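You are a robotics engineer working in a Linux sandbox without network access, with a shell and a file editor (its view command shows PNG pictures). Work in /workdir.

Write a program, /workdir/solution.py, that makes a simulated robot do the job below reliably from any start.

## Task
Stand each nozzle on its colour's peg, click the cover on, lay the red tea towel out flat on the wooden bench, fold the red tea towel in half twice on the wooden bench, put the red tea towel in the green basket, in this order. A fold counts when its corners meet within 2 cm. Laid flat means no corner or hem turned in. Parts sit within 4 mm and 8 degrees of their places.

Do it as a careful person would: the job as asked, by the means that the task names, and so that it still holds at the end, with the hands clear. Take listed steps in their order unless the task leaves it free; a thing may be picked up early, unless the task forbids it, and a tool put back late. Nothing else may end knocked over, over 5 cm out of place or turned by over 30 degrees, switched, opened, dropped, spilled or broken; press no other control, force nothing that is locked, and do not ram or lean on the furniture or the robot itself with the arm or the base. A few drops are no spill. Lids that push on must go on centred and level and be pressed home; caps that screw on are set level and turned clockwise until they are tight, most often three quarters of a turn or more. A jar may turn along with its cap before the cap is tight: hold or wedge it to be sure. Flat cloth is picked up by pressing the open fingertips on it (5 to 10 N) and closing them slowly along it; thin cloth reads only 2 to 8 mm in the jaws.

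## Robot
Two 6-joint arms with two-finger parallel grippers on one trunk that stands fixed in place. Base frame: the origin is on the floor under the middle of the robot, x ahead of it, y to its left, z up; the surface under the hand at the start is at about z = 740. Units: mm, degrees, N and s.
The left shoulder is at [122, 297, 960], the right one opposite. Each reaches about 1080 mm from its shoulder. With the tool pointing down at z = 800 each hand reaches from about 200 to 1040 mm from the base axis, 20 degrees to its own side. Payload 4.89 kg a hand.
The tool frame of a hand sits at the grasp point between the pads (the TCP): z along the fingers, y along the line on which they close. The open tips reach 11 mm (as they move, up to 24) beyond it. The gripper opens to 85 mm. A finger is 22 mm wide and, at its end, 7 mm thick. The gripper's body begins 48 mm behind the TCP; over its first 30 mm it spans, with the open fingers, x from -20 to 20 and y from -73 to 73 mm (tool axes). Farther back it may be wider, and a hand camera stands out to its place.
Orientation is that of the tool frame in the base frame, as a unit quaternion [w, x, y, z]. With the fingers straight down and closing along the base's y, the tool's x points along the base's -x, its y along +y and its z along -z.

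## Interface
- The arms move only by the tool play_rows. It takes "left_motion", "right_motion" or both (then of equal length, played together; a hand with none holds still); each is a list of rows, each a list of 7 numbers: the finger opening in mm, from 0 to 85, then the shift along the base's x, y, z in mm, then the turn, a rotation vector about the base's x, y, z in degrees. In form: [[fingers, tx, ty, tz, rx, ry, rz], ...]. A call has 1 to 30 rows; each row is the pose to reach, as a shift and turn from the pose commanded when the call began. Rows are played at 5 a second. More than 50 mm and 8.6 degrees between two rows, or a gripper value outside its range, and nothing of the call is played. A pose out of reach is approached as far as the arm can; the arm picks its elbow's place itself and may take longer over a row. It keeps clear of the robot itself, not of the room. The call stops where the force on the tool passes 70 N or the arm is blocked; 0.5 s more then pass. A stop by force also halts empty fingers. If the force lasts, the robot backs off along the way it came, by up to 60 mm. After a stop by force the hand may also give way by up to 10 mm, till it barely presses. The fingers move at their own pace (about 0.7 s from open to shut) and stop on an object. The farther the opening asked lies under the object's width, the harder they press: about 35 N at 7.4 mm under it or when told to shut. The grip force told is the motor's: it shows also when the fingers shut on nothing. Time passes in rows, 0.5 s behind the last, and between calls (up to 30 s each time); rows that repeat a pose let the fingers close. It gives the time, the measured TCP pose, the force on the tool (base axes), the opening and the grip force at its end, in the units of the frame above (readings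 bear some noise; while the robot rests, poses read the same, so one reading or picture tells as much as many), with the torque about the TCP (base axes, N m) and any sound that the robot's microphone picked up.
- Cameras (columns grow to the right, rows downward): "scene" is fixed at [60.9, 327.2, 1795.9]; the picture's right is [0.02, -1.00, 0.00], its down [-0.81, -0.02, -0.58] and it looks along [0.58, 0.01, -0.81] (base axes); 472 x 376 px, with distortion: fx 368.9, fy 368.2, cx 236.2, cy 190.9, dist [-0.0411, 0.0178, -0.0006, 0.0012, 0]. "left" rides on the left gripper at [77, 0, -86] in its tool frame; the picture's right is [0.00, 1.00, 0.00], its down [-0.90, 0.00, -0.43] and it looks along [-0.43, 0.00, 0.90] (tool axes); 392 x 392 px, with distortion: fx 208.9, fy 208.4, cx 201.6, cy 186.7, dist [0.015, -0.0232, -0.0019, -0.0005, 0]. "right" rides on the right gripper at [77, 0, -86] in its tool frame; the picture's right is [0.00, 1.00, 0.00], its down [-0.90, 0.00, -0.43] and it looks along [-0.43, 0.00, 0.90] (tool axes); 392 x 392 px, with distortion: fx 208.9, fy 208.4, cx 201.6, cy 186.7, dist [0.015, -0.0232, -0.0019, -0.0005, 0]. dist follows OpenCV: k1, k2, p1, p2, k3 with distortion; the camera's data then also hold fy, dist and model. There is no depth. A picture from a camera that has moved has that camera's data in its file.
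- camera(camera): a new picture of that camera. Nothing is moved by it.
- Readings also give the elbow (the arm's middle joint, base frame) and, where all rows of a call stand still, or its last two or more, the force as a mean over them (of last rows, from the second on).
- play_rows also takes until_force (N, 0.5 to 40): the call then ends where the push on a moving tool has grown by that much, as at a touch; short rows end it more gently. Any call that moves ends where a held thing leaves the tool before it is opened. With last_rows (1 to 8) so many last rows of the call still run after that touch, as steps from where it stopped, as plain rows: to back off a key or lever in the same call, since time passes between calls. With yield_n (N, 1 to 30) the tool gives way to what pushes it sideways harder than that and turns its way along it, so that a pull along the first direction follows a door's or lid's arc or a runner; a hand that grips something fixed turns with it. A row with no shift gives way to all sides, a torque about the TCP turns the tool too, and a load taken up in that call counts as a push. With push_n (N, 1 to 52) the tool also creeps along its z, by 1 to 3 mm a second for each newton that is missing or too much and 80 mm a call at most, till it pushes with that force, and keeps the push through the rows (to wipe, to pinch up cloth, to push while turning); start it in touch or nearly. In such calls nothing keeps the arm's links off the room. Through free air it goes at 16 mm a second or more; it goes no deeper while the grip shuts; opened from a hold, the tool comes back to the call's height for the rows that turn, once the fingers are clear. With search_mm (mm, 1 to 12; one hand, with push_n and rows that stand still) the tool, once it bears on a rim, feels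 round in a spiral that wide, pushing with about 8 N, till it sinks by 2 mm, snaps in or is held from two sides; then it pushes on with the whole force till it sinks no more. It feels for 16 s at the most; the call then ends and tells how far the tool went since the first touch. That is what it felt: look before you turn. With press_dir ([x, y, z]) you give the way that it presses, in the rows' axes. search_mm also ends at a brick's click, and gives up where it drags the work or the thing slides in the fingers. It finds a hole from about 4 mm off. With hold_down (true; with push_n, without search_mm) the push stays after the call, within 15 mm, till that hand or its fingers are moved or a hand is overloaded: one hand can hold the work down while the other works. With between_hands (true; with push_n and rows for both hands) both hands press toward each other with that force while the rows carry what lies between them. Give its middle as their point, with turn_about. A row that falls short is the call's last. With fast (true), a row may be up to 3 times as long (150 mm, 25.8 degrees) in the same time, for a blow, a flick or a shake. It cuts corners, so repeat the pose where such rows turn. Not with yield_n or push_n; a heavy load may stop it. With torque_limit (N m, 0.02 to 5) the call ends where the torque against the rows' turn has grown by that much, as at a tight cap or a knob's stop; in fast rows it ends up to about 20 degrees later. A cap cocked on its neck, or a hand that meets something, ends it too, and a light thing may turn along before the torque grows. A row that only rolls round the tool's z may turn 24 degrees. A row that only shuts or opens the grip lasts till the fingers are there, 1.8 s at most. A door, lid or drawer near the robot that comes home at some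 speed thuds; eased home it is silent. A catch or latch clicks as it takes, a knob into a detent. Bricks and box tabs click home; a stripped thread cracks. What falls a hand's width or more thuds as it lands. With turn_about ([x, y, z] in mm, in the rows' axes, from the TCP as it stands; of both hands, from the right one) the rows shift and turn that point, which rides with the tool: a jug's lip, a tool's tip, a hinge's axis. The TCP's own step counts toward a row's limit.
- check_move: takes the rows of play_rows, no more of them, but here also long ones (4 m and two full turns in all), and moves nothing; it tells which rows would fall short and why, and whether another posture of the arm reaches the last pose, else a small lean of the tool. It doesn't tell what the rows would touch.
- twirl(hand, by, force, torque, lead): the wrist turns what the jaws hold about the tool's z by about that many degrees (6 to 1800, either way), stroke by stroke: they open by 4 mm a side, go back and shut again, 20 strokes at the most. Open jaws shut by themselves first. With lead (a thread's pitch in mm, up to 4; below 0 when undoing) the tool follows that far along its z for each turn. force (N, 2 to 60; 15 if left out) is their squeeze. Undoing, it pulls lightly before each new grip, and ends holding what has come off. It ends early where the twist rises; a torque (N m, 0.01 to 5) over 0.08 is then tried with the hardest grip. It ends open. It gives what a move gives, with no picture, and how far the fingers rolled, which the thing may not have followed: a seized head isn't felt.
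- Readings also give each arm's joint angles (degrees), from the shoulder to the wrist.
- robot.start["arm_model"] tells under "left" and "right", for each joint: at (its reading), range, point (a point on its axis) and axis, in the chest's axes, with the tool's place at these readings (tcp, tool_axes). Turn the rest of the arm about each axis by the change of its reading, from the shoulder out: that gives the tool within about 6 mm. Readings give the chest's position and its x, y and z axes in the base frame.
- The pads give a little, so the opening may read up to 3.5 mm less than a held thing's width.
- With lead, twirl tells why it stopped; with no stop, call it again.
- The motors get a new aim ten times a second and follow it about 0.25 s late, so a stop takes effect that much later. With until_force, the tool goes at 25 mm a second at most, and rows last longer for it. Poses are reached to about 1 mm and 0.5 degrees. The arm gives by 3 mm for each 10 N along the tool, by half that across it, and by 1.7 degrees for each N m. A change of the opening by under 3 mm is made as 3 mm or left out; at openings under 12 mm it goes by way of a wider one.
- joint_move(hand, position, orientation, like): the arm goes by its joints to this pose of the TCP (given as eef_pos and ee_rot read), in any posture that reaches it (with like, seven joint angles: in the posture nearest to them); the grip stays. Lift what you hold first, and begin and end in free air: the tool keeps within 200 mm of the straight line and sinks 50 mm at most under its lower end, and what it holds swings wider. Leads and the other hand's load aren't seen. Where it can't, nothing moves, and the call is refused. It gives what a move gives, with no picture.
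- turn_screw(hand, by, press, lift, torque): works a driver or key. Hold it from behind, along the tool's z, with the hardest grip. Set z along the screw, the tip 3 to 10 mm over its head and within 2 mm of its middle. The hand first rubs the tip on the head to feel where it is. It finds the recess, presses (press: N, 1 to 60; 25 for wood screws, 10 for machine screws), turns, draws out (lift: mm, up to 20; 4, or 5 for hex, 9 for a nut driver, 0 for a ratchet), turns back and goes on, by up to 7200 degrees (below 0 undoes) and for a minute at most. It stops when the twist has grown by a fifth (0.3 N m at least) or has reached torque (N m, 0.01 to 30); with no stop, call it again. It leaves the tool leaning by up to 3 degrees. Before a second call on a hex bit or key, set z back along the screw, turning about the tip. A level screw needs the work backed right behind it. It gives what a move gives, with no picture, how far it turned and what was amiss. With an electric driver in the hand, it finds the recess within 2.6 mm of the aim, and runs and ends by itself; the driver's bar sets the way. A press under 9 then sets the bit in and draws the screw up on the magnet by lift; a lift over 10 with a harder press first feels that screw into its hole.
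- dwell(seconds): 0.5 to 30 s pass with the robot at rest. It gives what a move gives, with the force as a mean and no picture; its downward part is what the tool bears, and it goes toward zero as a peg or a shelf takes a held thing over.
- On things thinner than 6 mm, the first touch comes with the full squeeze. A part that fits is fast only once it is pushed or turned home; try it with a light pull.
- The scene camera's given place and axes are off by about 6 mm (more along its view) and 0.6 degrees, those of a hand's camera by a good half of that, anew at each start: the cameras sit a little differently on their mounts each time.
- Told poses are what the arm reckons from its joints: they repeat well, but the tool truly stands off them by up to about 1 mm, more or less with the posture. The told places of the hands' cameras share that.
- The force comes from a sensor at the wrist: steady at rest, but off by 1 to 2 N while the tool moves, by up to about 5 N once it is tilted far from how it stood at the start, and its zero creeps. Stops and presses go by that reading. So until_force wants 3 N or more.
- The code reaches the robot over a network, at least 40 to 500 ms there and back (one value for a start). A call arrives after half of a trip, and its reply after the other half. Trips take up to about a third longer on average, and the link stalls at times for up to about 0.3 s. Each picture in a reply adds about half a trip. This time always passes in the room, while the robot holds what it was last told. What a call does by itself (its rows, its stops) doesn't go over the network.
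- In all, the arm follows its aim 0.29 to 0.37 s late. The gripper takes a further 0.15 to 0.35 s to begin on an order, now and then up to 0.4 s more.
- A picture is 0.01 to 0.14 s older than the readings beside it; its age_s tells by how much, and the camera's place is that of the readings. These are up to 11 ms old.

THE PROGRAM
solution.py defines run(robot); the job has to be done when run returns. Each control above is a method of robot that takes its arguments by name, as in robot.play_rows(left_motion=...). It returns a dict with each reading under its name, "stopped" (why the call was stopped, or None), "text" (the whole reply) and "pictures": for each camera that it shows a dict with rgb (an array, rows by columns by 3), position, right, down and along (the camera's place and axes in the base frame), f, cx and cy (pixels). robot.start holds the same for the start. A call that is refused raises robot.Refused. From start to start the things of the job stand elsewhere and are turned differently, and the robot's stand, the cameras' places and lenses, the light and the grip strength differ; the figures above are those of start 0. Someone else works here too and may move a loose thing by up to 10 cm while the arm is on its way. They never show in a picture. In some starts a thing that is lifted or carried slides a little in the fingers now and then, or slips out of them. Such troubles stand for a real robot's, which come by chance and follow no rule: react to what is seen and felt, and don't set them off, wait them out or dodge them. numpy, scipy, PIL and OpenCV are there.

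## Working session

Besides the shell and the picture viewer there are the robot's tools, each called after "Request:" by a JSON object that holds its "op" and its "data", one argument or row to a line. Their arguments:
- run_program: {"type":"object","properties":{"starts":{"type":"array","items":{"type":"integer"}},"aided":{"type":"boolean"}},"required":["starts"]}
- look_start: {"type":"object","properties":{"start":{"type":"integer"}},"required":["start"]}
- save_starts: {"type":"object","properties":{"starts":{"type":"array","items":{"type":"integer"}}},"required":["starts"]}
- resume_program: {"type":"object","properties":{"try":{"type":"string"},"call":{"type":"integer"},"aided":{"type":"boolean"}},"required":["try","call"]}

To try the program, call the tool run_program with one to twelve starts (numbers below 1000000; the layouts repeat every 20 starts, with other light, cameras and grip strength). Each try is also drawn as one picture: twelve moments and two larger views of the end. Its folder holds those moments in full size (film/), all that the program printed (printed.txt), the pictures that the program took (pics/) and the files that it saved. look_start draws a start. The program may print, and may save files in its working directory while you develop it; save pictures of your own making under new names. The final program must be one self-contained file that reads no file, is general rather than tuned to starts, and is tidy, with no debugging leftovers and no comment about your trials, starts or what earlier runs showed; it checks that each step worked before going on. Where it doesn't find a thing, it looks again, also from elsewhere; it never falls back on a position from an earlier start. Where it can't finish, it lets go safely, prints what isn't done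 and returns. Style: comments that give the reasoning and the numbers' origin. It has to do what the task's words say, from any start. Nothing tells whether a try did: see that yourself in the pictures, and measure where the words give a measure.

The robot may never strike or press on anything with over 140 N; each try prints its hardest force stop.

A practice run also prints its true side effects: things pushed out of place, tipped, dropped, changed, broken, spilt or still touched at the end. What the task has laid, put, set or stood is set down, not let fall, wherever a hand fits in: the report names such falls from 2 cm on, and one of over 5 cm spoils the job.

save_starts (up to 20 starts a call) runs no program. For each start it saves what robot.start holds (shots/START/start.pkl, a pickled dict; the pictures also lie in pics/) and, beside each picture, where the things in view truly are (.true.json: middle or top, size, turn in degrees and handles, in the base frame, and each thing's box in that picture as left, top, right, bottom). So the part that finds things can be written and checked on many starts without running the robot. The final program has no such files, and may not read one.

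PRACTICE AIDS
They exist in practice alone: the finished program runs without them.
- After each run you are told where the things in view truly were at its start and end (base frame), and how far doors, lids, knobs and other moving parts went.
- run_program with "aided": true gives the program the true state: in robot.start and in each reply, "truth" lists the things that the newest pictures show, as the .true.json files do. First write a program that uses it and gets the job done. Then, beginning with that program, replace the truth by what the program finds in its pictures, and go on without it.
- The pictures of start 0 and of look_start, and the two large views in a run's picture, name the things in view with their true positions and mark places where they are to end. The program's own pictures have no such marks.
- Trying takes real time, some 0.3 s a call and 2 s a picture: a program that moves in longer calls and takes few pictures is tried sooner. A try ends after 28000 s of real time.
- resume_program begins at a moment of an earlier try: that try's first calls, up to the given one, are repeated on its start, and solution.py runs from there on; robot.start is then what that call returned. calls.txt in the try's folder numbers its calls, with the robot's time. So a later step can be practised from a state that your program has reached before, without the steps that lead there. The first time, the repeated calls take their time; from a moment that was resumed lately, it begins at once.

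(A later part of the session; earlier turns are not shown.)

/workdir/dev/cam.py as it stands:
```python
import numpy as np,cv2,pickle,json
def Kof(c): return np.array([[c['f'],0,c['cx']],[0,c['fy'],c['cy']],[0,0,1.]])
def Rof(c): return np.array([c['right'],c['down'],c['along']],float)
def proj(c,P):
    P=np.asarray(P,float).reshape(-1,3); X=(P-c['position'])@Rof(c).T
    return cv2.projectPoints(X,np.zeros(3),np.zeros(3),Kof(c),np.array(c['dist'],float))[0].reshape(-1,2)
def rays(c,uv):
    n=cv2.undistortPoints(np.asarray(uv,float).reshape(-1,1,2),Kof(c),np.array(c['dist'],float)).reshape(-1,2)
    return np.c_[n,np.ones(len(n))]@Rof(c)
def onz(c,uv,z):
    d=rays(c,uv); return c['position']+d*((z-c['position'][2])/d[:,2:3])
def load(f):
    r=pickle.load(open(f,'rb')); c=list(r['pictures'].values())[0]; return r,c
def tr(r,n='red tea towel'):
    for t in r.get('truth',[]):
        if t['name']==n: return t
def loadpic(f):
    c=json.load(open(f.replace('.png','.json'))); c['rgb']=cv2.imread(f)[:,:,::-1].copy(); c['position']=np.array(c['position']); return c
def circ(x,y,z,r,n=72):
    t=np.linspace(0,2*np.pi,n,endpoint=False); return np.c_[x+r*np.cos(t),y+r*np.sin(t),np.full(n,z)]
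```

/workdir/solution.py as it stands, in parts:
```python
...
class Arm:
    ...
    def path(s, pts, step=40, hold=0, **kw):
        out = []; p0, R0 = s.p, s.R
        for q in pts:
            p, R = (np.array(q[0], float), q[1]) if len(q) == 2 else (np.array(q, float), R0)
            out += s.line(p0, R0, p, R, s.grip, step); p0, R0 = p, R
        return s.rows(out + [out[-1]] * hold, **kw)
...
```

```bash
mkdir -p /workdir/src; cd /workdir/src; cat > p0_head.py <<'E'
"""Stand six nozzles on their pegs, click the cover on, spread a tea towel, fold it twice, put it in its basket.

Units are mm, degrees and N in the robot's base frame.  The left hand does all the work, as the right one does not
reach the free part of the bench.  Every place comes from the left hand's camera; the constants below are sizes of
the robot and of the parts.
"""
import itertools

import cv2
import numpy as np
from scipy import ndimage
from scipy.optimize import least_squares
from scipy.spatial.transform import Rotation

BENCH = 740.0            # height of the work top, from the robot's description
CAMERA_AHEAD = 77.0      # the hand camera stands this far out along the tool's x
UP = np.array([0.0, 0.0, 1.0])


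class Failed(Exception):
    """A step of the job could not be done."""


# ---------------------------------------------------------------------------------------------------- geometry

def unit(vector):
    vector = np.asarray(vector, float)
    return vector / max(np.linalg.norm(vector), 1e-9)


def distance(p, q):
    return np.linalg.norm(np.asarray(p, float) - q, axis=-1)


def heading(vector):
    return float(np.degrees(np.arctan2(vector[1], vector[0])))


def direction(degrees):
    return np.stack([np.cos(np.radians(degrees)), np.sin(np.radians(degrees))], axis=-1)


def left_of(vector):
    return np.array([-vector[1], vector[0]])


def wrap(degrees, period=360.0):
    return (degrees + period / 2) % period - period / 2


def at(xy, z):
    """Points of the plane lifted to the height z."""
    xy = np.asarray(xy, float)
    return np.concatenate([xy, np.full(xy.shape[:-1] + (1,), float(z))], axis=-1)


def circle(xy, z, radius, count=36):
    return at(np.asarray(xy) + radius * direction(np.arange(count) * 360 / count), z)


def turned(axis, degrees):
    return Rotation.from_rotvec(unit(axis) * degrees, degrees=True).as_matrix()


def downward(yaw, lean=0.0):
    """Fingers down, closing across the heading `yaw`, with the camera behind; `lean` tips them along it."""
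    return turned(UP, yaw) @ turned([0, 1, 0], -lean) @ np.diag([-1.0, 1.0, -1.0])


def tip_reach(gap):
    """How far the fingertips lie beyond the TCP: they swing on 57 mm links, from 11 mm open to 24 mm shut."""
    return np.sqrt(57.0 ** 2 - (gap / 2 - 6) ** 2) - 33.0


# --------------------------------------------------------------------------------------------------------- arm

class Arm:
    """One arm, moved by absolute poses."""

    def __init__(self, robot, hand):
        self.robot, self.hand = robot, hand
        self.axis = np.array(robot.start["arm_model"][hand]["point"][0][:2])
        self.mount = np.zeros(6)      # shift and turn of the camera off its told place, in its own axes
        self.asked_gap = 85.0
        self._read(robot.start)

    def _read(self, reply):
        self.reply = reply
        self.position = np.array(reply[self.hand + "_eef_pos"], float)
        w, x, y, z = reply[self.hand + "_ee_rot"]
        self.axes = Rotation.from_quat([x, y, z, w]).as_matrix()
        self.force = np.array(reply[self.hand + "_force"], float)
        self.gap = reply[self.hand + "_finger_gap"]
        # Rows count from the commanded pose, which under load lies beyond the measured one by the arm's give:
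        # 0.3 mm/N along the tool and half that across.  Readings under 2.5 N may be the sensor's drift.
        self.commanded = self.position.copy()
        if np.linalg.norm(self.force) > 2.5:
            self.commanded -= self.axes @ (self.axes.T @ self.force * [0.15, 0.15, 0.3])

    def play(self, poses, **options):
        """Play (gap, position, axes) rows.  Returns why the call was stopped, or None."""
        for first in range(0, len(poses), 30):
            part = poses[first:first + 30]
            rows = [[float(gap), *map(float, position - self.commanded),
                     *map(float, Rotation.from_matrix(axes @ self.axes.T).as_rotvec(degrees=True))]
                    for gap, position, axes in part]
            self._read(self.robot.play_rows(**{self.hand + "_motion": rows}, **options))
            self.asked_gap = part[-1][0]
            if self.reply["stopped"]:
                return self.reply["stopped"]
        return None

    def move(self, *waypoints, gap=None, step=45.0, rest=1, **options):
        """Go through (position, axes) waypoints on straight lines; axes of None keep the orientation."""
        gap = self.asked_gap if gap is None else gap
        position, axes, poses = self.commanded, self.axes, []
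        for goal, goal_axes in waypoints:
            goal, goal_axes = np.asarray(goal, float), axes if goal_axes is None else goal_axes
            turn = Rotation.from_matrix(goal_axes @ axes.T).as_rotvec(degrees=True)
            # A row may take 50 mm and 8.6 degrees.
            count = max(1, int(np.ceil(max(distance(goal, position) / step, np.linalg.norm(turn) / 7.5))))
            poses += [(gap, position + (goal - position) * share,
                       Rotation.from_rotvec(turn * share, degrees=True).as_matrix() @ axes)
                      for share in np.arange(1, count + 1) / count]
            position, axes = goal, goal_axes
        return self.play(poses + [(gap, position, axes)] * rest, **options)

    def travel(self, goal, axes, height, gap=None):
        """Rise to `height`, cross over and come down on the goal."""
        start, goal = self.commanded, np.asarray(goal, float)
        route = [(at(start[:2], height), None)] if start[2] < height - 3 else []
        # The wrist cannot turn through the heading that points back at the arm's base, so a long turn is split.
        before = wrap(heading(self.axes[:, 1]) - 90 - self.outward(start))
        after = wrap(heading(axes[:, 1]) - 90 - self.outward(goal))
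        over = at(goal[:2], max(height, goal[2]))
        if abs(after - before) > 140:
            middle = (at(start[:2], max(height, start[2])) + over) / 2
            route.append((middle, downward(self.outward(middle) + (before + after) / 2)))
        route.append((over, axes))
        if goal[2] < height - 0.5:
            route.append((goal, axes))
        stopped = self.move(*route, gap=gap)
        if stopped:
            raise Failed(f"the arm was stopped on its way ({stopped})")

    def grip(self, gap):
        """Set the fingers and return the opening they come to."""
        self.play([(gap, self.commanded, self.axes)] * 3)
        return self.gap

    def outward(self, xy):
        """Heading of the arm's plane when the hand is at xy; the wrist stands 133 mm to the side of that plane."""
        offset = np.asarray(xy)[:2] - self.axis
        return heading(offset) + np.degrees(np.arcsin(min(133 / np.linalg.norm(offset), 1)))

    def easy_yaw(self, xy, yaw):
        """Of the two headings that close the fingers on the same line, the one nearer the wrist's middle."""
        return self.outward(xy) + wrap(yaw - self.outward(xy), 180)

    def look(self):
        return View(self.robot.camera(camera=self.hand)["pictures"][self.hand], self.mount)

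    def look_down_on(self, xy, z, yaw=None, gap=None, height=860.0):
        """Take a picture with the camera straight above xy and the TCP at the height z."""
        yaw = self.outward(xy) if yaw is None else yaw
        self.travel(at(xy + CAMERA_AHEAD * direction(yaw), z), downward(yaw), min(height, z), gap)
        return self.look()


# ------------------------------------------------------------------------------------------------------ camera

class View:
    """A picture of a hand camera, with the camera's place corrected by `mount`."""

    def __init__(self, picture, mount):
        self.picture, self.rgb = picture, picture["rgb"]
        told = np.array([picture["right"], picture["down"], picture["along"]], float)
        self.axes = Rotation.from_rotvec(mount[3:], degrees=True).as_matrix() @ told
        self.position = np.array(picture["position"], float) + mount[:3] @ told
        self.lens = np.array([[picture["f"], 0, picture["cx"]], [0, picture["fy"], picture["cy"]], [0, 0, 1]])
        self.distortion = np.array(picture["dist"], float)

    def pixels(self, points):
        local = (np.asarray(points, float) - self.position) @ self.axes.T
        depth = np.maximum(local[..., 2], 1.0)
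        x, y = local[..., 0] / depth, local[..., 1] / depth
        k1, k2, p1, p2, k3 = self.distortion
        r2 = np.minimum(x * x + y * y, 2.2)    # beyond the picture's corners the polynomial would fold back
        radial = 1 + r2 * (k1 + r2 * (k2 + r2 * k3))
        u = x * radial + 2 * p1 * x * y + p2 * (r2 + 2 * x * x)
        v = y * radial + 2 * p2 * x * y + p1 * (r2 + 2 * y * y)
        return np.stack([u, v], axis=-1) * self.lens.diagonal()[:2] + self.lens[:2, 2]

    def on_plane(self, pixel, z):
        x, y = cv2.undistortPoints(np.array([[pixel]], float), self.lens, self.distortion).ravel()
        ray = np.array([x, y, 1.0]) @ self.axes
        return (self.position + ray * (z - self.position[2]) / min(ray[2], -0.05))[:2]

    def sample(self, image, points):
        """Values of an image of this view at a grid of points in the room."""
        where = self.pixels(points).astype(np.float32)
        return cv2.remap(image, where[..., 0], where[..., 1], cv2.INTER_LINEAR)

    def hsv(self):
        return cv2.cvtColor(cv2.GaussianBlur(self.rgb.astype(np.float32) / 255, (0, 0), 0.8), cv2.COLOR_RGB2HSV)
E
cat > p1_case.py <<'E'


# ------------------------------------------------------------------------------------------- nozzles and cover

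# Sizes of the parts, measured in close pictures.  Profiles are (height, radius) from the foot up.
TRAY = BENCH + 4.0
CASE_FLOOR = TRAY + 16.0
CASE_RADIUS = 65.0
RING = 39.3                                             # the six pegs stand on a ring of this radius
PEG = [(0, 16.0), (0.1, 10.0), (26, 3.0)]               # on its coloured disc
NOZZLE = [(0, 15.5), (8, 15.5), (10, 14.0), (44, 6.0)]
COVER_HEIGHT = 81.0                                     # with the knob
KNOB_RADIUS, KNOB_HEIGHT = 12.0, 16.0

# Hue range and least saturation of each paint; wood and the steel tray stay under a saturation of 0.45.
PAINTS = {"red": (-20, 10, 0.42), "orange": (11, 32, 0.55), "yellow": (37, 70, 0.45),
          "green": (95, 175, 0.28), "blue": (200, 242, 0.35), "purple": (250, 330, 0.28)}


def paint_blobs(view, colour):
    """Masks of the separate patches of one paint."""
    low, high, saturation = PAINTS[colour]
    hsv = view.hsv()
    mask = ((hsv[..., 0] - low) % 360 < high - low) & (hsv[..., 1] > saturation) & (hsv[..., 2] > 0.1)
    labels, count = ndimage.label(ndimage.binary_fill_holes(ndimage.binary_opening(mask)))
    sizes = np.bincount(labels.ravel())
    return [labels == label for label in range(1, count + 1) if 30 < sizes[label] < 9000]


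def middle_of(mask):
    moments = cv2.moments(mask.astype(np.float32))
    return np.array([moments["m10"], moments["m01"]]) / max(moments["m00"], 1e-9)


def silhouette(view, foot, profile, axis=UP):
    """How a turned solid with its foot at this point looks in the view."""
    across = unit(np.cross(axis, [0.6, 0.8, 0.001]))
    ring = direction(np.arange(0, 360, 12)) @ np.array([across, np.cross(axis, across)])
    rims = [view.pixels(foot + height * np.asarray(axis) + radius * ring) for height, radius in profile]
    fine = np.zeros([3 * size for size in view.rgb.shape[:2]], np.uint8)
    for pair in zip(rims, rims[1:]):
        hull = cv2.convexHull(np.round((np.vstack(pair) * 3 + 1) * 16).astype(np.int32))
        cv2.fillConvexPoly(fine, hull, 255, shift=4)
    return cv2.resize(fine, view.rgb.shape[1::-1], interpolation=cv2.INTER_AREA).astype(np.float32) / 255


def overlap(model, mask):
    return float(np.minimum(model, mask).sum() / max(np.maximum(model, mask).sum(), 1))


def fit_upright(view, blob, z, profile):
    """Where an upright solid on the plane z stands if the blob is its picture, and how well the shapes agree."""
    seen = view.on_plane(middle_of(blob), z + 10)
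    xy = seen.copy()
    for _ in range(3):
        model = silhouette(view, at(xy, z), profile)
        if model.sum() < 10:
            return xy, 0.0
        xy = xy + seen - view.on_plane(middle_of(model), z + 10)
    return xy, overlap(silhouette(view, at(xy, z), profile), blob)


class Case:
    """The case as one view shows it: `centre`, each colour's `peg`, and the colours that are `filled`."""

    def __init__(self, view, spots):
        self.view, self.seen, self.filled = view, {}, set()
        for colour, blob in spots.items():
            bare, covered = (fit_upright(view, blob, CASE_FLOOR, profile) for profile in (PEG, NOZZLE))
            self.seen[colour] = max(bare, covered, key=lambda fit: fit[1])[0]
            if covered[1] > bare[1]:
                self.filled.add(colour)
        self.centre = np.mean(list(self.seen.values()), axis=0)
        # The pegs make a regular hexagon, which averages out the error of each.
        angles = {colour: heading(xy - self.centre) for colour, xy in self.seen.items()}
        phase = heading(direction(6 * np.array(list(angles.values()))).sum(axis=0)) / 6
        self.peg = {colour: self.centre + RING * direction(angle - wrap(angle - phase, 60))
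                    for colour, angle in angles.items()}
        self.error = max(distance(self.peg[colour], self.seen[colour]) for colour in self.peg)


def case_in(view):
    """Six patches of different paints on a ring of the right size, or None."""
    blobs = {colour: paint_blobs(view, colour) for colour in PAINTS}
    if not all(blobs.values()):
        return None
    spots = {colour: np.array([view.on_plane(middle_of(blob), CASE_FLOOR + 8) for blob in found])
             for colour, found in blobs.items()}
    best = None
    for blue, purple, green in itertools.product(spots["blue"], spots["purple"], spots["green"]):
        if max(distance(blue, purple), distance(blue, green)) > 2.4 * RING:
            continue
        centre = (blue + purple + green) / 3
        for _ in range(3):
            chosen = {colour: int(np.argmin(distance(spots[colour], centre))) for colour in PAINTS}
            centre = np.mean([spots[colour][index] for colour, index in chosen.items()], axis=0)
        case = Case(view, {colour: blobs[colour][index] for colour, index in chosen.items()})
        # The leaflet's drawing of the case stands higher than the bench, so its ring comes out too wide.
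        if case.error < (best.error if best else 6):
            best = case
    return best


def search_places(arm):
    """Places to look down on from 330 mm over the bench, each picture covering some 600 mm."""
    return [arm.axis + reach * direction(angle)
            for reach, angle in [(480, -22), (480, 15), (680, -15), (500, -45), (680, 15), (480, 50)]]


SURVEY = BENCH + 340.0     # the fingers pass over the leaflet, the tallest thing on the bench (265 mm)
CLEAR = BENCH + 120.0      # the fingers pass over the cover on its case (90 mm)


def find_case(arm, near=None, yaw=None):
    """Measure the case from straight above, searching for it first if it is not known or not there."""
    places = search_places(arm)
    while True:
        if near is not None:
            case = case_in(arm.look_down_on(near, CLEAR + 10, yaw))
            if case and distance(case.centre, near) > 25:
                case = case_in(arm.look_down_on(case.centre, CLEAR + 10, yaw))
            if case:
                return case
            places.insert(0, near) if len(places) == 6 else None
        if not places:
            raise Failed("the nozzle case was not found")
        rough = case_in(arm.look_down_on(places.pop(0), SURVEY, height=SURVEY))
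        near = rough.centre if rough else None


def calibrate(arm, case):
    """Find how the camera sits on its mount (some 3 mm off its told place) from four views of the pegs.

    Turning the hand round the case tells the camera's shift, and a second height tells its tilt.
    """
    middle = arm.outward(case.centre)
    cases = [case] + [case_in(arm.look_down_on(case.centre, z, middle + turn))
                      for z, turn in [(CLEAR, 95), (CLEAR + 130, 30), (CLEAR, -75)]]
    cases = [other for other in cases if other and distance(other.centre, case.centre) < 15]
    colours = list(PAINTS)
    pixels = [other.view.pixels(at([other.seen[colour] for colour in colours], CASE_FLOOR)) for other in cases]

    def misfit(values):
        mount, pegs = values[:6], at(values[6:].reshape(6, 2), CASE_FLOOR)
        errors = [(View(other.view.picture, mount).pixels(pegs) - seen).ravel() / 0.4
                  for other, seen in zip(cases, pixels)]
        return np.concatenate(errors + [mount / [3, 3, 3, 0.4, 0.4, 0.4]])

    guess = np.concatenate([arm.mount] + [case.peg[colour] for colour in colours])
    fit = least_squares(misfit, guess, loss="soft_l1")
    arm.mount = fit.x[:6]
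    trace("calibration", arm.mount, len(cases), np.sqrt(np.mean(fit.fun ** 2)) * 0.4, fit.x[6:].reshape(6, 2).mean(0),
          distance(fit.x[6:].reshape(6, 2), fit.x[6:].reshape(6, 2).mean(0)))


def loose_nozzle(view, colour, case):
    """Where the nozzle of this colour stands outside the case, or None."""
    fits = [fit_upright(view, blob, TRAY, NOZZLE) for blob in paint_blobs(view, colour)]
    fits = [fit for fit in fits if fit[1] > 0.68 and CASE_RADIUS + 8 < distance(fit[0], case.centre) < 450]
    return max(fits, key=lambda fit: fit[1])[0] if fits else None


def find_cover(views, case, near=None):
    """The clear cover shows by its edges only: search for the centre round which its circles fit all views."""
    rims = [(TRAY, CASE_RADIUS, 1.0), (TRAY + COVER_HEIGHT, KNOB_RADIUS, 0.6),
            (TRAY + COVER_HEIGHT - KNOB_HEIGHT, KNOB_RADIUS, 0.4)]
    middle, half = (case.centre, 380) if near is None else (near, 120)
    steps = np.arange(-half, half + 1.0)
    grid = middle + np.stack(np.meshgrid(steps, steps), axis=-1)
    score = np.zeros(grid.shape[:2], np.float32)
    for view in views:
        grey = np.log(cv2.cvtColor(view.rgb, cv2.COLOR_RGB2GRAY).astype(np.float32) + 8)
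        for z, radius, weight in rims:
            plan = cv2.GaussianBlur(view.sample(grey, at(grid, z)), (0, 0), 1.5)
            dx, dy = cv2.Sobel(plan, -1, 1, 0) / 8, cv2.Sobel(plan, -1, 0, 1) / 8
            # Edge directions with doubled angles, so that light-to-dark and dark-to-light count alike; faint
            # edges count nearly as much as strong ones.
            strength = dx * dx + dy * dy + 0.006 ** 2
            span = np.arange(-radius - 4, radius + 5)
            x, y = np.meshgrid(span, span)
            band = np.exp(-0.5 * (np.hypot(x, y) - radius) ** 2)
            band *= weight / band.sum() / np.maximum(x * x + y * y, 1)
            score += cv2.filter2D((dx * dx - dy * dy) / strength, -1, band * (x * x - y * y))
            score += cv2.filter2D(2 * dx * dy / strength, -1, band * 2 * x * y)
    score[distance(grid, case.centre) < 2 * CASE_RADIUS - 8] = 0
    peak = np.unravel_index(np.argmax(score), score.shape)
    return grid[peak], float(score[peak] / len(views))


def grasp_yaw(arm, xy, obstacles):
    """The heading that keeps the open fingers and their links farthest from (centre, radius) obstacles."""
    def room(yaw):
        hand = xy + np.outer([-55, -30, 30, 55], direction(yaw + 90))
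        return min([distance(hand, centre).min() - radius for centre, radius in obstacles] + [45])
    middle = arm.outward(xy)
    return max(middle + np.arange(-90, 90, 5), key=lambda yaw: room(yaw) - 0.02 * abs(yaw - middle))


def survey_tray(arm, case):
    """Rough places of the loose nozzles and of the cover, from two high views."""
    toward_robot = unit(arm.axis - case.centre)
    views = [arm.look_down_on(case.centre + 60 * toward_robot + side * left_of(toward_robot), SURVEY - 40, gap=85)
             for side in (-50, 70)]
    places = {}
    for view, colour in itertools.product(views, PAINTS):
        xy = loose_nozzle(view, colour, case)
        if xy is not None:
            places[colour] = xy
    return places, find_cover(views, case)


def pick_nozzle(arm, colour, xy, yaw, case):
    """Take the nozzle by its foot, the only part of it that is not a cone.  Returns whether it is held."""
    axes = downward(yaw)
    for _ in range(3):
        arm.travel(at(xy, TRAY + 95), axes, CLEAR, gap=50)
        seen = loose_nozzle(arm.look(), colour, case)
        if seen is None:
            return False
        moved, xy = distance(seen, xy), seen
        trace(colour, "nozzle", xy, moved)
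        if moved < 12:
            break
    else:
        return False
    foot = at(xy, TRAY + 1.5 + tip_reach(31))
    if arm.move((foot + 50 * UP, axes), (foot, axes), step=20):
        return False
    held = 26 < arm.grip(20) < 33
    trace("gripped", arm.gap, arm.position, arm.force)
    if not held:
        arm.grip(50)
    return held


def place_nozzle(arm, colour, case):
    """Lower the held nozzle over its peg.  Returns the case as last seen."""
    # The pegs leave 8 mm between neighbours, so one finger goes inside the ring and one outside.
    yaw = arm.easy_yaw(case.centre, heading(case.peg[colour] - case.centre) + 90)
    case = find_case(arm, case.centre, yaw)
    trace("case", case.centre, case.error, case.filled, arm.gap)
    if arm.gap < 26:
        return case
    axes = downward(arm.easy_yaw(case.centre, heading(case.peg[colour] - case.centre) + 90))
    seat = at(case.peg[colour], CASE_FLOOR + 1.5 + tip_reach(31))
    arm.travel(seat + 45 * UP, axes, CLEAR - 20)
    arm.move((seat + 14 * UP, axes), step=15)
    stopped = arm.move((seat - 3 * UP, axes), step=3, until_force=4)
    trace("set", stopped, arm.position - seat, arm.force, arm.gap)
    arm.grip(41)
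    arm.move((arm.position + 55 * UP, None), step=20)
    return case


def stand_nozzles(arm):
    case = find_case(arm)
    calibrate(arm, case)
    for _ in range(4):
        places, (cover, score) = survey_tray(arm, case)
        trace("survey", places, cover, score)
        if not places:
            return case, cover
        for colour in list(places):
            xy = places.pop(colour)
            obstacles = [(other, 16) for other in places.values()] + [(cover, CASE_RADIUS), (case.centre, 45)]
            if pick_nozzle(arm, colour, xy, grasp_yaw(arm, xy, obstacles), case):
                case = place_nozzle(arm, colour, case)
    raise Failed("not every nozzle stands on its peg")


def click_cover(arm, case, cover):
    for _ in range(2):
        cover, score = find_cover([arm.look_down_on(cover, CLEAR + 40, gap=60)], case, cover)
        trace("cover", cover, score)
    yaw = arm.outward(cover)
    knob = at(cover, TRAY + COVER_HEIGHT - KNOB_HEIGHT + 2 + tip_reach(24))
    # Each grip centres the cover along the line on which the fingers close, so two at right angles centre it fully.
    arm.travel(knob, downward(yaw + 45), CLEAR + 10, gap=45)
    trace("knob", arm.grip(15), arm.force)
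    arm.grip(45)
    arm.move((knob, downward(yaw - 45)))
    trace("knob", arm.grip(0), arm.force)
    arm.move((knob + 75 * UP, None), step=15)
    trace("lifted", arm.gap, arm.force)
    arm.look()
    over = at(case.centre, knob[2])
    arm.move((over + 75 * UP, None), step=25)
    arm.look()
    arm.move((over + 26 * UP, None), step=12)
    stopped = arm.move((over, None), step=3, until_force=5)
    trace("touch", stopped, arm.position - over, arm.force, arm.gap, arm.reply["text"][-300:])
    for push in (15, 30, 40):
        stopped = arm.play([(0, arm.commanded, arm.axes)] * 6, push_n=push)
        trace("push", push, stopped, arm.position - over, arm.force, arm.gap, {k: v for k, v in arm.reply.items() if not k.startswith(('left', 'right', 'text', 'chest', 'truth'))})
    arm.grip(45)
    arm.move((arm.position + 60 * UP, None))
    arm.look_down_on(case.centre + [-120, 0], CLEAR)


def park(arm):
    """Draw the idle hand up and back along its own arm, out of the other one's way."""
    goal = arm.axis + 400 * unit(arm.position[:2] - arm.axis)
    arm.travel(at(goal, SURVEY + 30), arm.axes, SURVEY + 30)
E
cat > /workdir/dev/hook.py <<'E'


np.set_printoptions(precision=1, suppress=True, linewidth=200)
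_ARM = []
def trace(*a):
    def f(x):
        return ('%.2f' % x) if isinstance(x, float) else x
    print('[%.0f]' % (_ARM[0].reply['clock'] if _ARM else 0), *map(f, a))
E
cat > /workdir/dev/r1.py <<'E'
def run(robot):
    arm = Arm(robot, "left"); _ARM.append(arm)
    park(Arm(robot, "right"))
    case, cover = stand_nozzles(arm)
    case = find_case(arm, case.centre); trace(case.centre, case.filled, case.error)
    click_cover(arm, case, cover)
E
cd /workdir; cat src/p0_head.py src/p1_case.py dev/hook.py dev/r1.py > solution.py
python3 - <<'E'
import sys,time; sys.path.insert(0,'dev')
from cam import loadpic
exec(open('solution.py').read())
import json
for k in ['002','005','007','011','014']:
    v=View(loadpic(f'runs/003_start0/pics/{k}_left.png'),np.zeros(6)); t=time.time(); c=case_in(v)
    if c: case=c
    print(k, c and (c.centre,c.error,c.filled), time.time()-t, {n:loose_nozzle(v,n,case) for n in PAINTS}, find_cover([v],case), time.time()-t)
for s in range(20):
    T={}
    for cam in ['left','right','scene']:
        for t in json.load(open(f'shots/{s}/pics/000_{cam}.true.json'))['things']: T[t['name']]=t
    for cam in ['left','right']:
        v=View(loadpic(f'shots/{s}/pics/000_{cam}.png'),np.zeros(6)); c=case_in(v)
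        if c and 'nozzle case' in T:
            cv,sc=find_cover([v],c)
            print(s,cam,c.centre-T['nozzle case']['centre'][:2],round(c.error,1),c.filled,cv-T['case cover']['centre'][:2],round(sc,2))
E
```

```text
002 (array([611.7, 220.6]), np.float64(0.6475725163574203), set()) 0.11749100685119629 {'red': array([473.4, 195.5]), 'orange': array([364.2, 221.5]), 'yellow': array([539.8, 127.7]), 'green': None, 'blue': array([497.4,  86.3]), 'purple': array([430.9, 153.2])} (array([501.7, 332.6]), 1.4354119300842285) 0.6315121650695801
005 (array([611.3, 221.7]), np.float64(2.1063614811543037), {'blue'}) 0.1003119945526123 {'red': array([473.5, 196.1]), 'orange': None, 'yellow': array([539.8, 128. ]), 'green': None, 'blue': array([497.6,  86.3]), 'purple': None} (array([676.3, 338.7]), 0.6044515371322632) 0.47496533393859863
007 (array([611.7, 220.7]), np.float64(0.9654653862521803), set()) 0.11177492141723633 {'red': array([474.6, 196.2]), 'orange': None, 'yellow': array([540.5, 128.1]), 'green': None, 'blue': array([499.1,  88.1]), 'purple': None} (array([492.7, 275.7]), 0.49631908535957336) 0.5066642761230469
011 None 0.11061811447143555 {'red': array([471.5, 194.9]), 'orange': array([364.2, 220.8]), 'yellow': array([541. , 126.6]), 'green': array([406.8, 261.7]), 'blue': None, 'purple': array([430.8, 153.2])} (array([370.7, 209.7]), 0.8342715501785278) 0.5386347770690918
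014 None 0.14527297019958496 {'red': array([472.3, 197.1]), 'orange': array([364.4, 222.6]), 'yellow': array([539.7, 126.9]), 'green': array([406.8, 264.7]), 'blue': None, 'purple': array([430.4, 154.2])} (array([500.7, 330.7]), 1.0693442821502686) 0.5729761123657227
1 left [0.  0.5] 1.0 set() [ 0.  -0.5] 1.35
1 right [1.6 0.3] 0.9 set() [  11.6 -229.7] 1.0
2 right [-0.7 -2.9] 1.5 set() [ 344.3 -458.9] 0.64
3 left [0.9 1.4] 0.6 set() [0.9 1.4] 1.36
3 right [2.2 7.4] 2.2 set() [ 242.2 -443.6] 0.65
4 left [-4.6 -2.5] 1.4 set() [-5.6 -0.5] 1.47
4 right [-1.3 -4.5] 1.1 set() [  -6.3 -267.5] 0.81
5 left [-4.8 -4.4] 1.0 set() [-5.8 -1.4] 1.39
5 right [-3.9  0.6] 1.1 set() [  -6.9 -276.4] 0.66
6 left [-1.4 -1.8] 0.7 set() [-1.4  0.2] 1.7
6 right [ 2.8 -2.1] 0.4 set() [  -5.2 -269.1] 0.87
7 left [0.3 1.1] 0.6 set() [0.3 1.1] 1.41
7 right [ 2.1 -8.4] 2.3 set() [ 193.1 -453.4] 0.64
8 right [-0.8  0.1] 1.1 set() [  23.2 -248.9] 0.65
9 left [ 5.7 -3.3] 0.4 set() [ 4.7 -2.3] 1.59
10 left [-5.3 -3.7] 1.0 set() [-2.3 -4.7] 1.51
11 right [-3.8 -6.3] 1.6 set() [   4.2 -253.3] 0.76
12 right [-0.9 -0.8] 1.3 set() [  -6.9 -272.8] 0.71
13 left [ 2.4 -5.3] 0.8 set() [ 0.4 -4.3] 1.22
14 left [ 5.2 -4.2] 0.7 set() [ 6.2 -5.2] 1.6
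14 right [1.3 0.3] 2.6 set() [  -5.7 -279.7] 0.67
15 left [0.  1.5] 0.3 set() [-1.   2.5] 1.29
15 right [ 2.7 -1.6] 0.7 set() [  -4.3 -271.6] 0.79
17 left [2.3 3.4] 0.5 set() [1.3 4.4] 1.52
18 right [-2.5  5.2] 1.1 set() [  23.5 -239.8] 0.72
```

```bash
cd /workdir; python3 - <<'E'
s=open('src/p1_case.py').read()
s=s.replace('''    labels, count = ndimage.label(ndimage.binary_fill_holes(ndimage.binary_opening(mask)))
    sizes = np.bincount(labels.ravel())
    return [labels == label for label in range(1, count + 1) if 30 < sizes[label] < 9000]
''','''    labels, count = ndimage.label(ndimage.binary_opening(mask))
    sizes = np.bincount(labels.ravel())
    blobs = []
    for label in range(1, count + 1):
        if 30 < sizes[label] < 9000:
            # The parts are nearly convex, and the hull takes in a nozzle's dark mouth.
            hull = cv2.convexHull(cv2.findNonZero((labels == label).astype(np.uint8)))
            blob = cv2.fillConvexPoly(np.zeros(mask.shape, np.uint8), hull, 1) > 0
            if sizes[label] > 0.6 * blob.sum():
                blobs.append(blob)
    return blobs
''')
open('src/p1_case.py','w').write(s)
E
cat src/p0_head.py src/p1_case.py dev/hook.py dev/r1.py > solution.py
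python3 - <<'E'
import sys,time; sys.path.insert(0,'dev')
from cam import loadpic
exec(open('solution.py').read())
ims=[]
for k in ['002','005','007','011']:
    v=View(loadpic(f'runs/003_start0/pics/{k}_left.png'),np.zeros(6)); c=case_in(v)
    if c: case=c
    print(k, c and (c.centre,c.error,c.filled), {n:[round(fit_upright(v,b,TRAY,NOZZLE)[1],2) for b in paint_blobs(v,n)] for n in PAINTS})
    im=cv2.resize(v.rgb[:,:,::-1],None,fx=2,fy=2)
    for n in PAINTS:
        for b in paint_blobs(v,n):
            cs,_=cv2.findContours(cv2.resize(b.astype(np.uint8),None,fx=2,fy=2,interpolation=cv2.INTER_NEAREST),cv2.RETR_EXTERNAL,cv2.CHAIN_APPROX_NONE); cv2.drawContours(im,cs,-1,(255,255,0),1)
    ims.append(im)
cv2.imwrite('tmp/a.png',np.vstack([np.hstack(ims[:2]),np.hstack(ims[2:])]))
E
```

```text
002 (array([611.7, 220.7]), np.float64(0.7285040489929039), set()) {'red': [0.8, 0.54, 0.49, 0.25, 0.15, 0.42, 0.32, 0.17, 0.28], 'orange': [0.22, 0.88, 0.41], 'yellow': [0.73, 0.43], 'green': [0.75, 0.66, 0.26], 'blue': [0.85, 0.77], 'purple': [0.86, 0.68]}
005 (array([611.5, 221.6]), np.float64(2.103848426065311), {'blue', 'purple'}) {'red': [0.91, 0.94, 0.59, 0.32, 0.18, 0.12, 0.92], 'orange': [0.62, 0.04], 'yellow': [0.92, 0.83], 'green': [0.89], 'blue': [0.91, 0.85], 'purple': [0.85, 0.3]}
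007 (array([612.1, 220.8]), np.float64(1.1795140637779884), set()) {'red': [0.96, 0.65, 0.34, 0.27, 0.66], 'orange': [0.61], 'yellow': [0.9, 0.61], 'green': [0.68, 0.33], 'blue': [0.77, 0.7], 'purple': [0.77]}
011 None {'red': [0.77, 0.69, 0.28, 0.51, 0.18, 0.37], 'orange': [0.96, 0.2], 'yellow': [0.89], 'green': [0.86, 0.09], 'blue': [0.71, 0.65], 'purple': [0.88, 0.64]}
```

View /workdir/tmp/a.png

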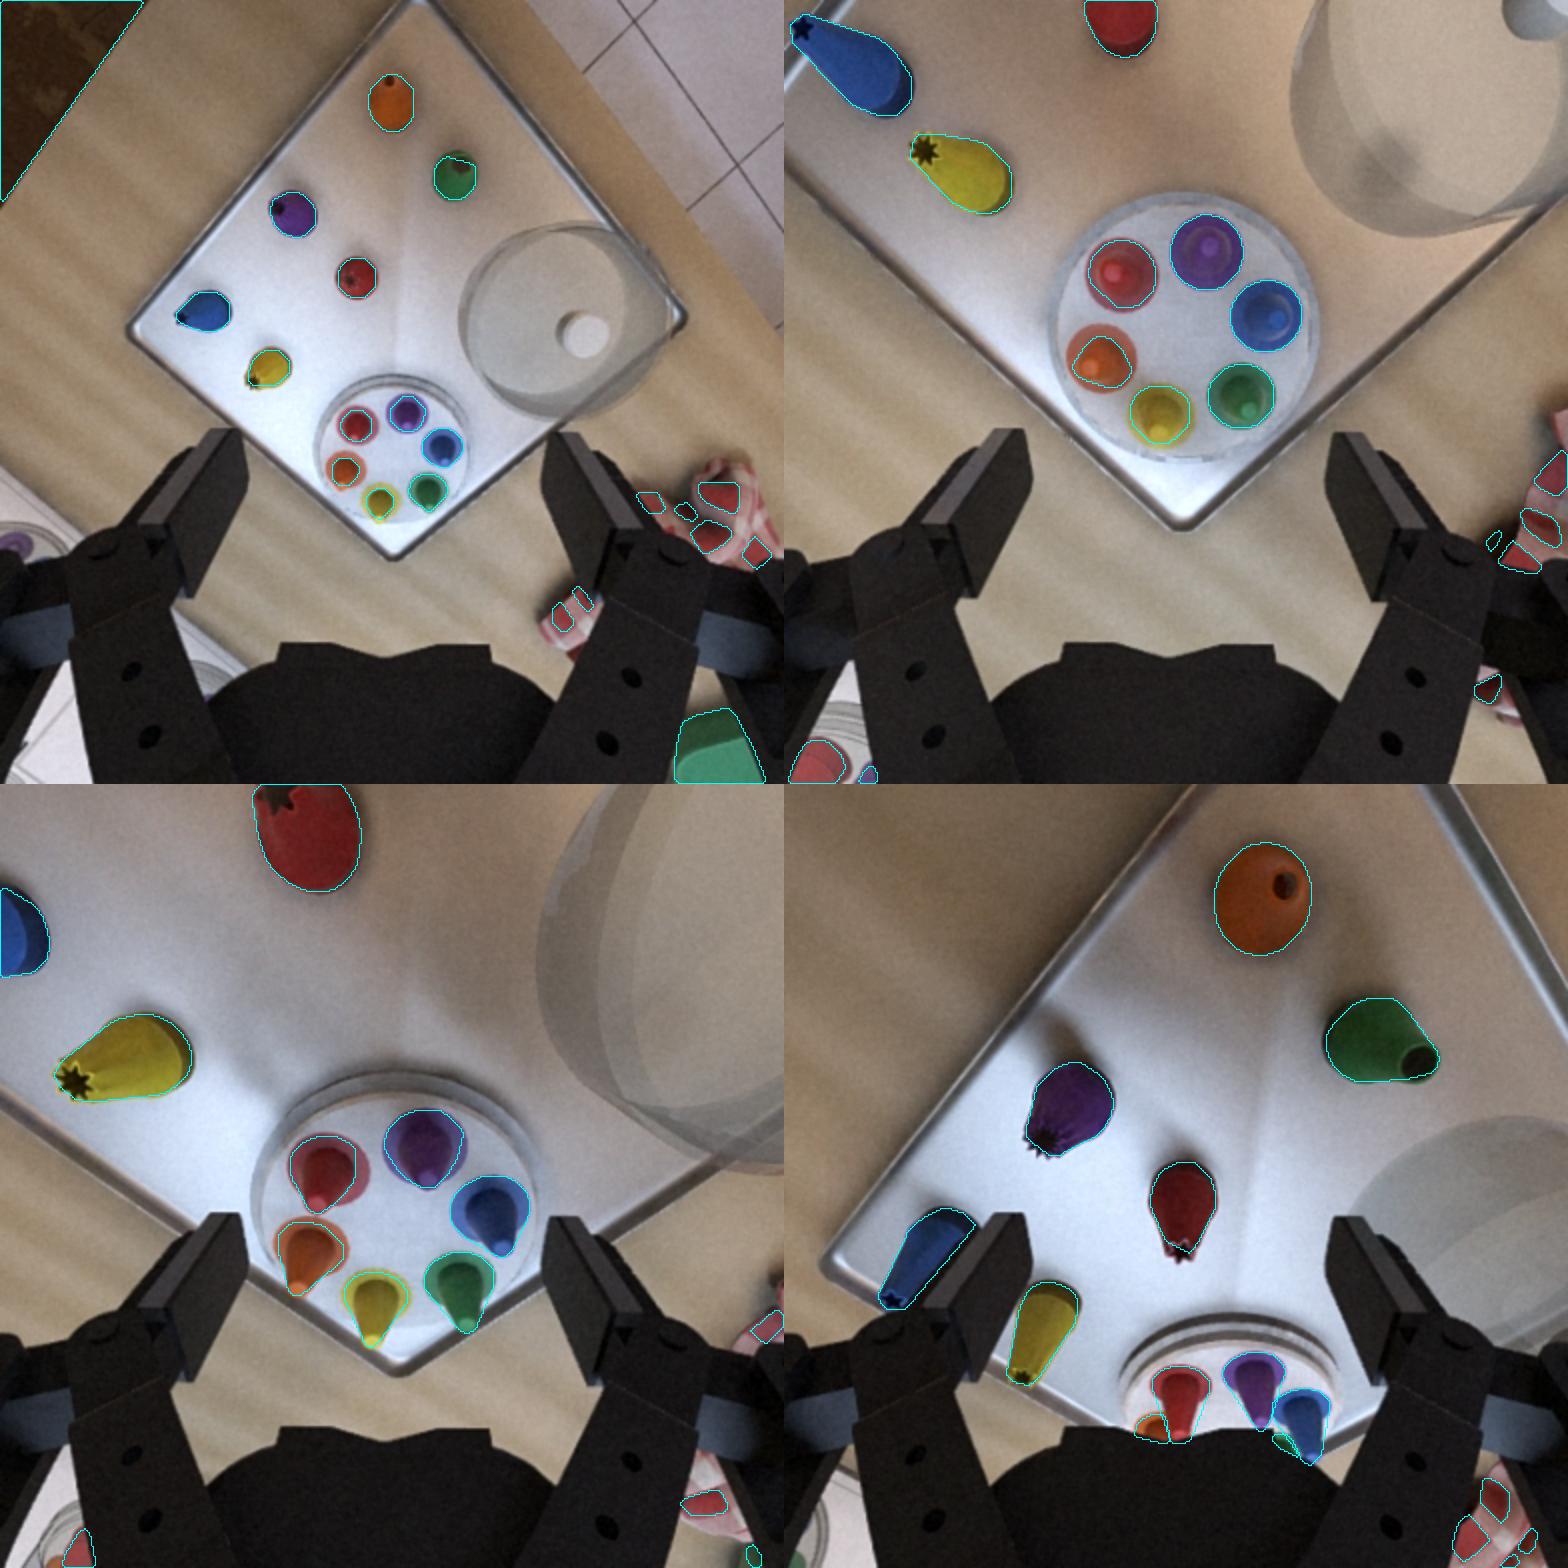

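```bash
cd /workdir; python3 - <<'E'
s=open('src/p1_case.py').read()
s=s.replace('''class Case:
    """The case as one view shows it: `centre`, each colour's `peg`, and the colours that are `filled`."""

    def __init__(self, view, spots):
        self.view, self.seen, self.filled = view, {}, set()
        for colour, blob in spots.items():
            bare, covered = (fit_upright(view, blob, CASE_FLOOR, profile) for profile in (PEG, NOZZLE))
            self.seen[colour] = max(bare, covered, key=lambda fit: fit[1])[0]
            if covered[1] > bare[1]:
                self.filled.add(colour)
''','''def disc_centre(view, xy):
    """Centre a guess on the rim of a peg's disc, where the colour changes fastest toward the white floor."""
    rgb = view.rgb.astype(np.float32) + 4
    tint = rgb / rgb.sum(axis=2, keepdims=True)
    spokes, radii = direction(np.arange(0, 360, 10)), np.arange(12.0, 20.1, 0.5)
    for _ in range(4):
        samples = view.sample(tint, at(xy + radii[None, :, None] * spokes[:, None], CASE_FLOOR))
        change = (np.diff(samples, axis=1) ** 2).sum(axis=2) + 1e-12
        rim = change @ (radii[1:] - 0.25) / change.sum(axis=1)
        xy = xy + 2 * (rim - rim.mean()) @ spokes / len(spokes)
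    return xy


class Case:
    """The case as one view shows it: its `centre` and each colour's `peg`."""

    def __init__(self, view, blobs):
        self.view, self.filled = view, None
        self.seen = {colour: fit_upright(view, blob, CASE_FLOOR, PEG)[0] for colour, blob in blobs.items()}
        if distance(view.position[:2], np.mean(list(self.seen.values()), axis=0)) < 30:
            self.seen = {colour: disc_centre(view, xy) for colour, xy in self.seen.items()}
''')
open('src/p1_case.py','w').write(s)
E
cat src/p0_head.py src/p1_case.py dev/hook.py dev/r1.py > solution.py
python3 - <<'E'
import sys,time; sys.path.insert(0,'dev')
from cam import loadpic
exec(open('solution.py').read())
v=View(loadpic(f'runs/003_start0/pics/005_left.png'),np.zeros(6)); c=case_in(v); print(c.centre,c.error,[distance(x,c.centre) for x in c.seen.values()])
E
```

```text
[611.3 221.7] 0.425902007703013 [np.float64(38.943901236117725), np.float64(39.051780351952196), np.float64(39.06927516820455), np.float64(38.95774762741972), np.float64(38.87891512217968), np.float64(38.89520233188971)]
```

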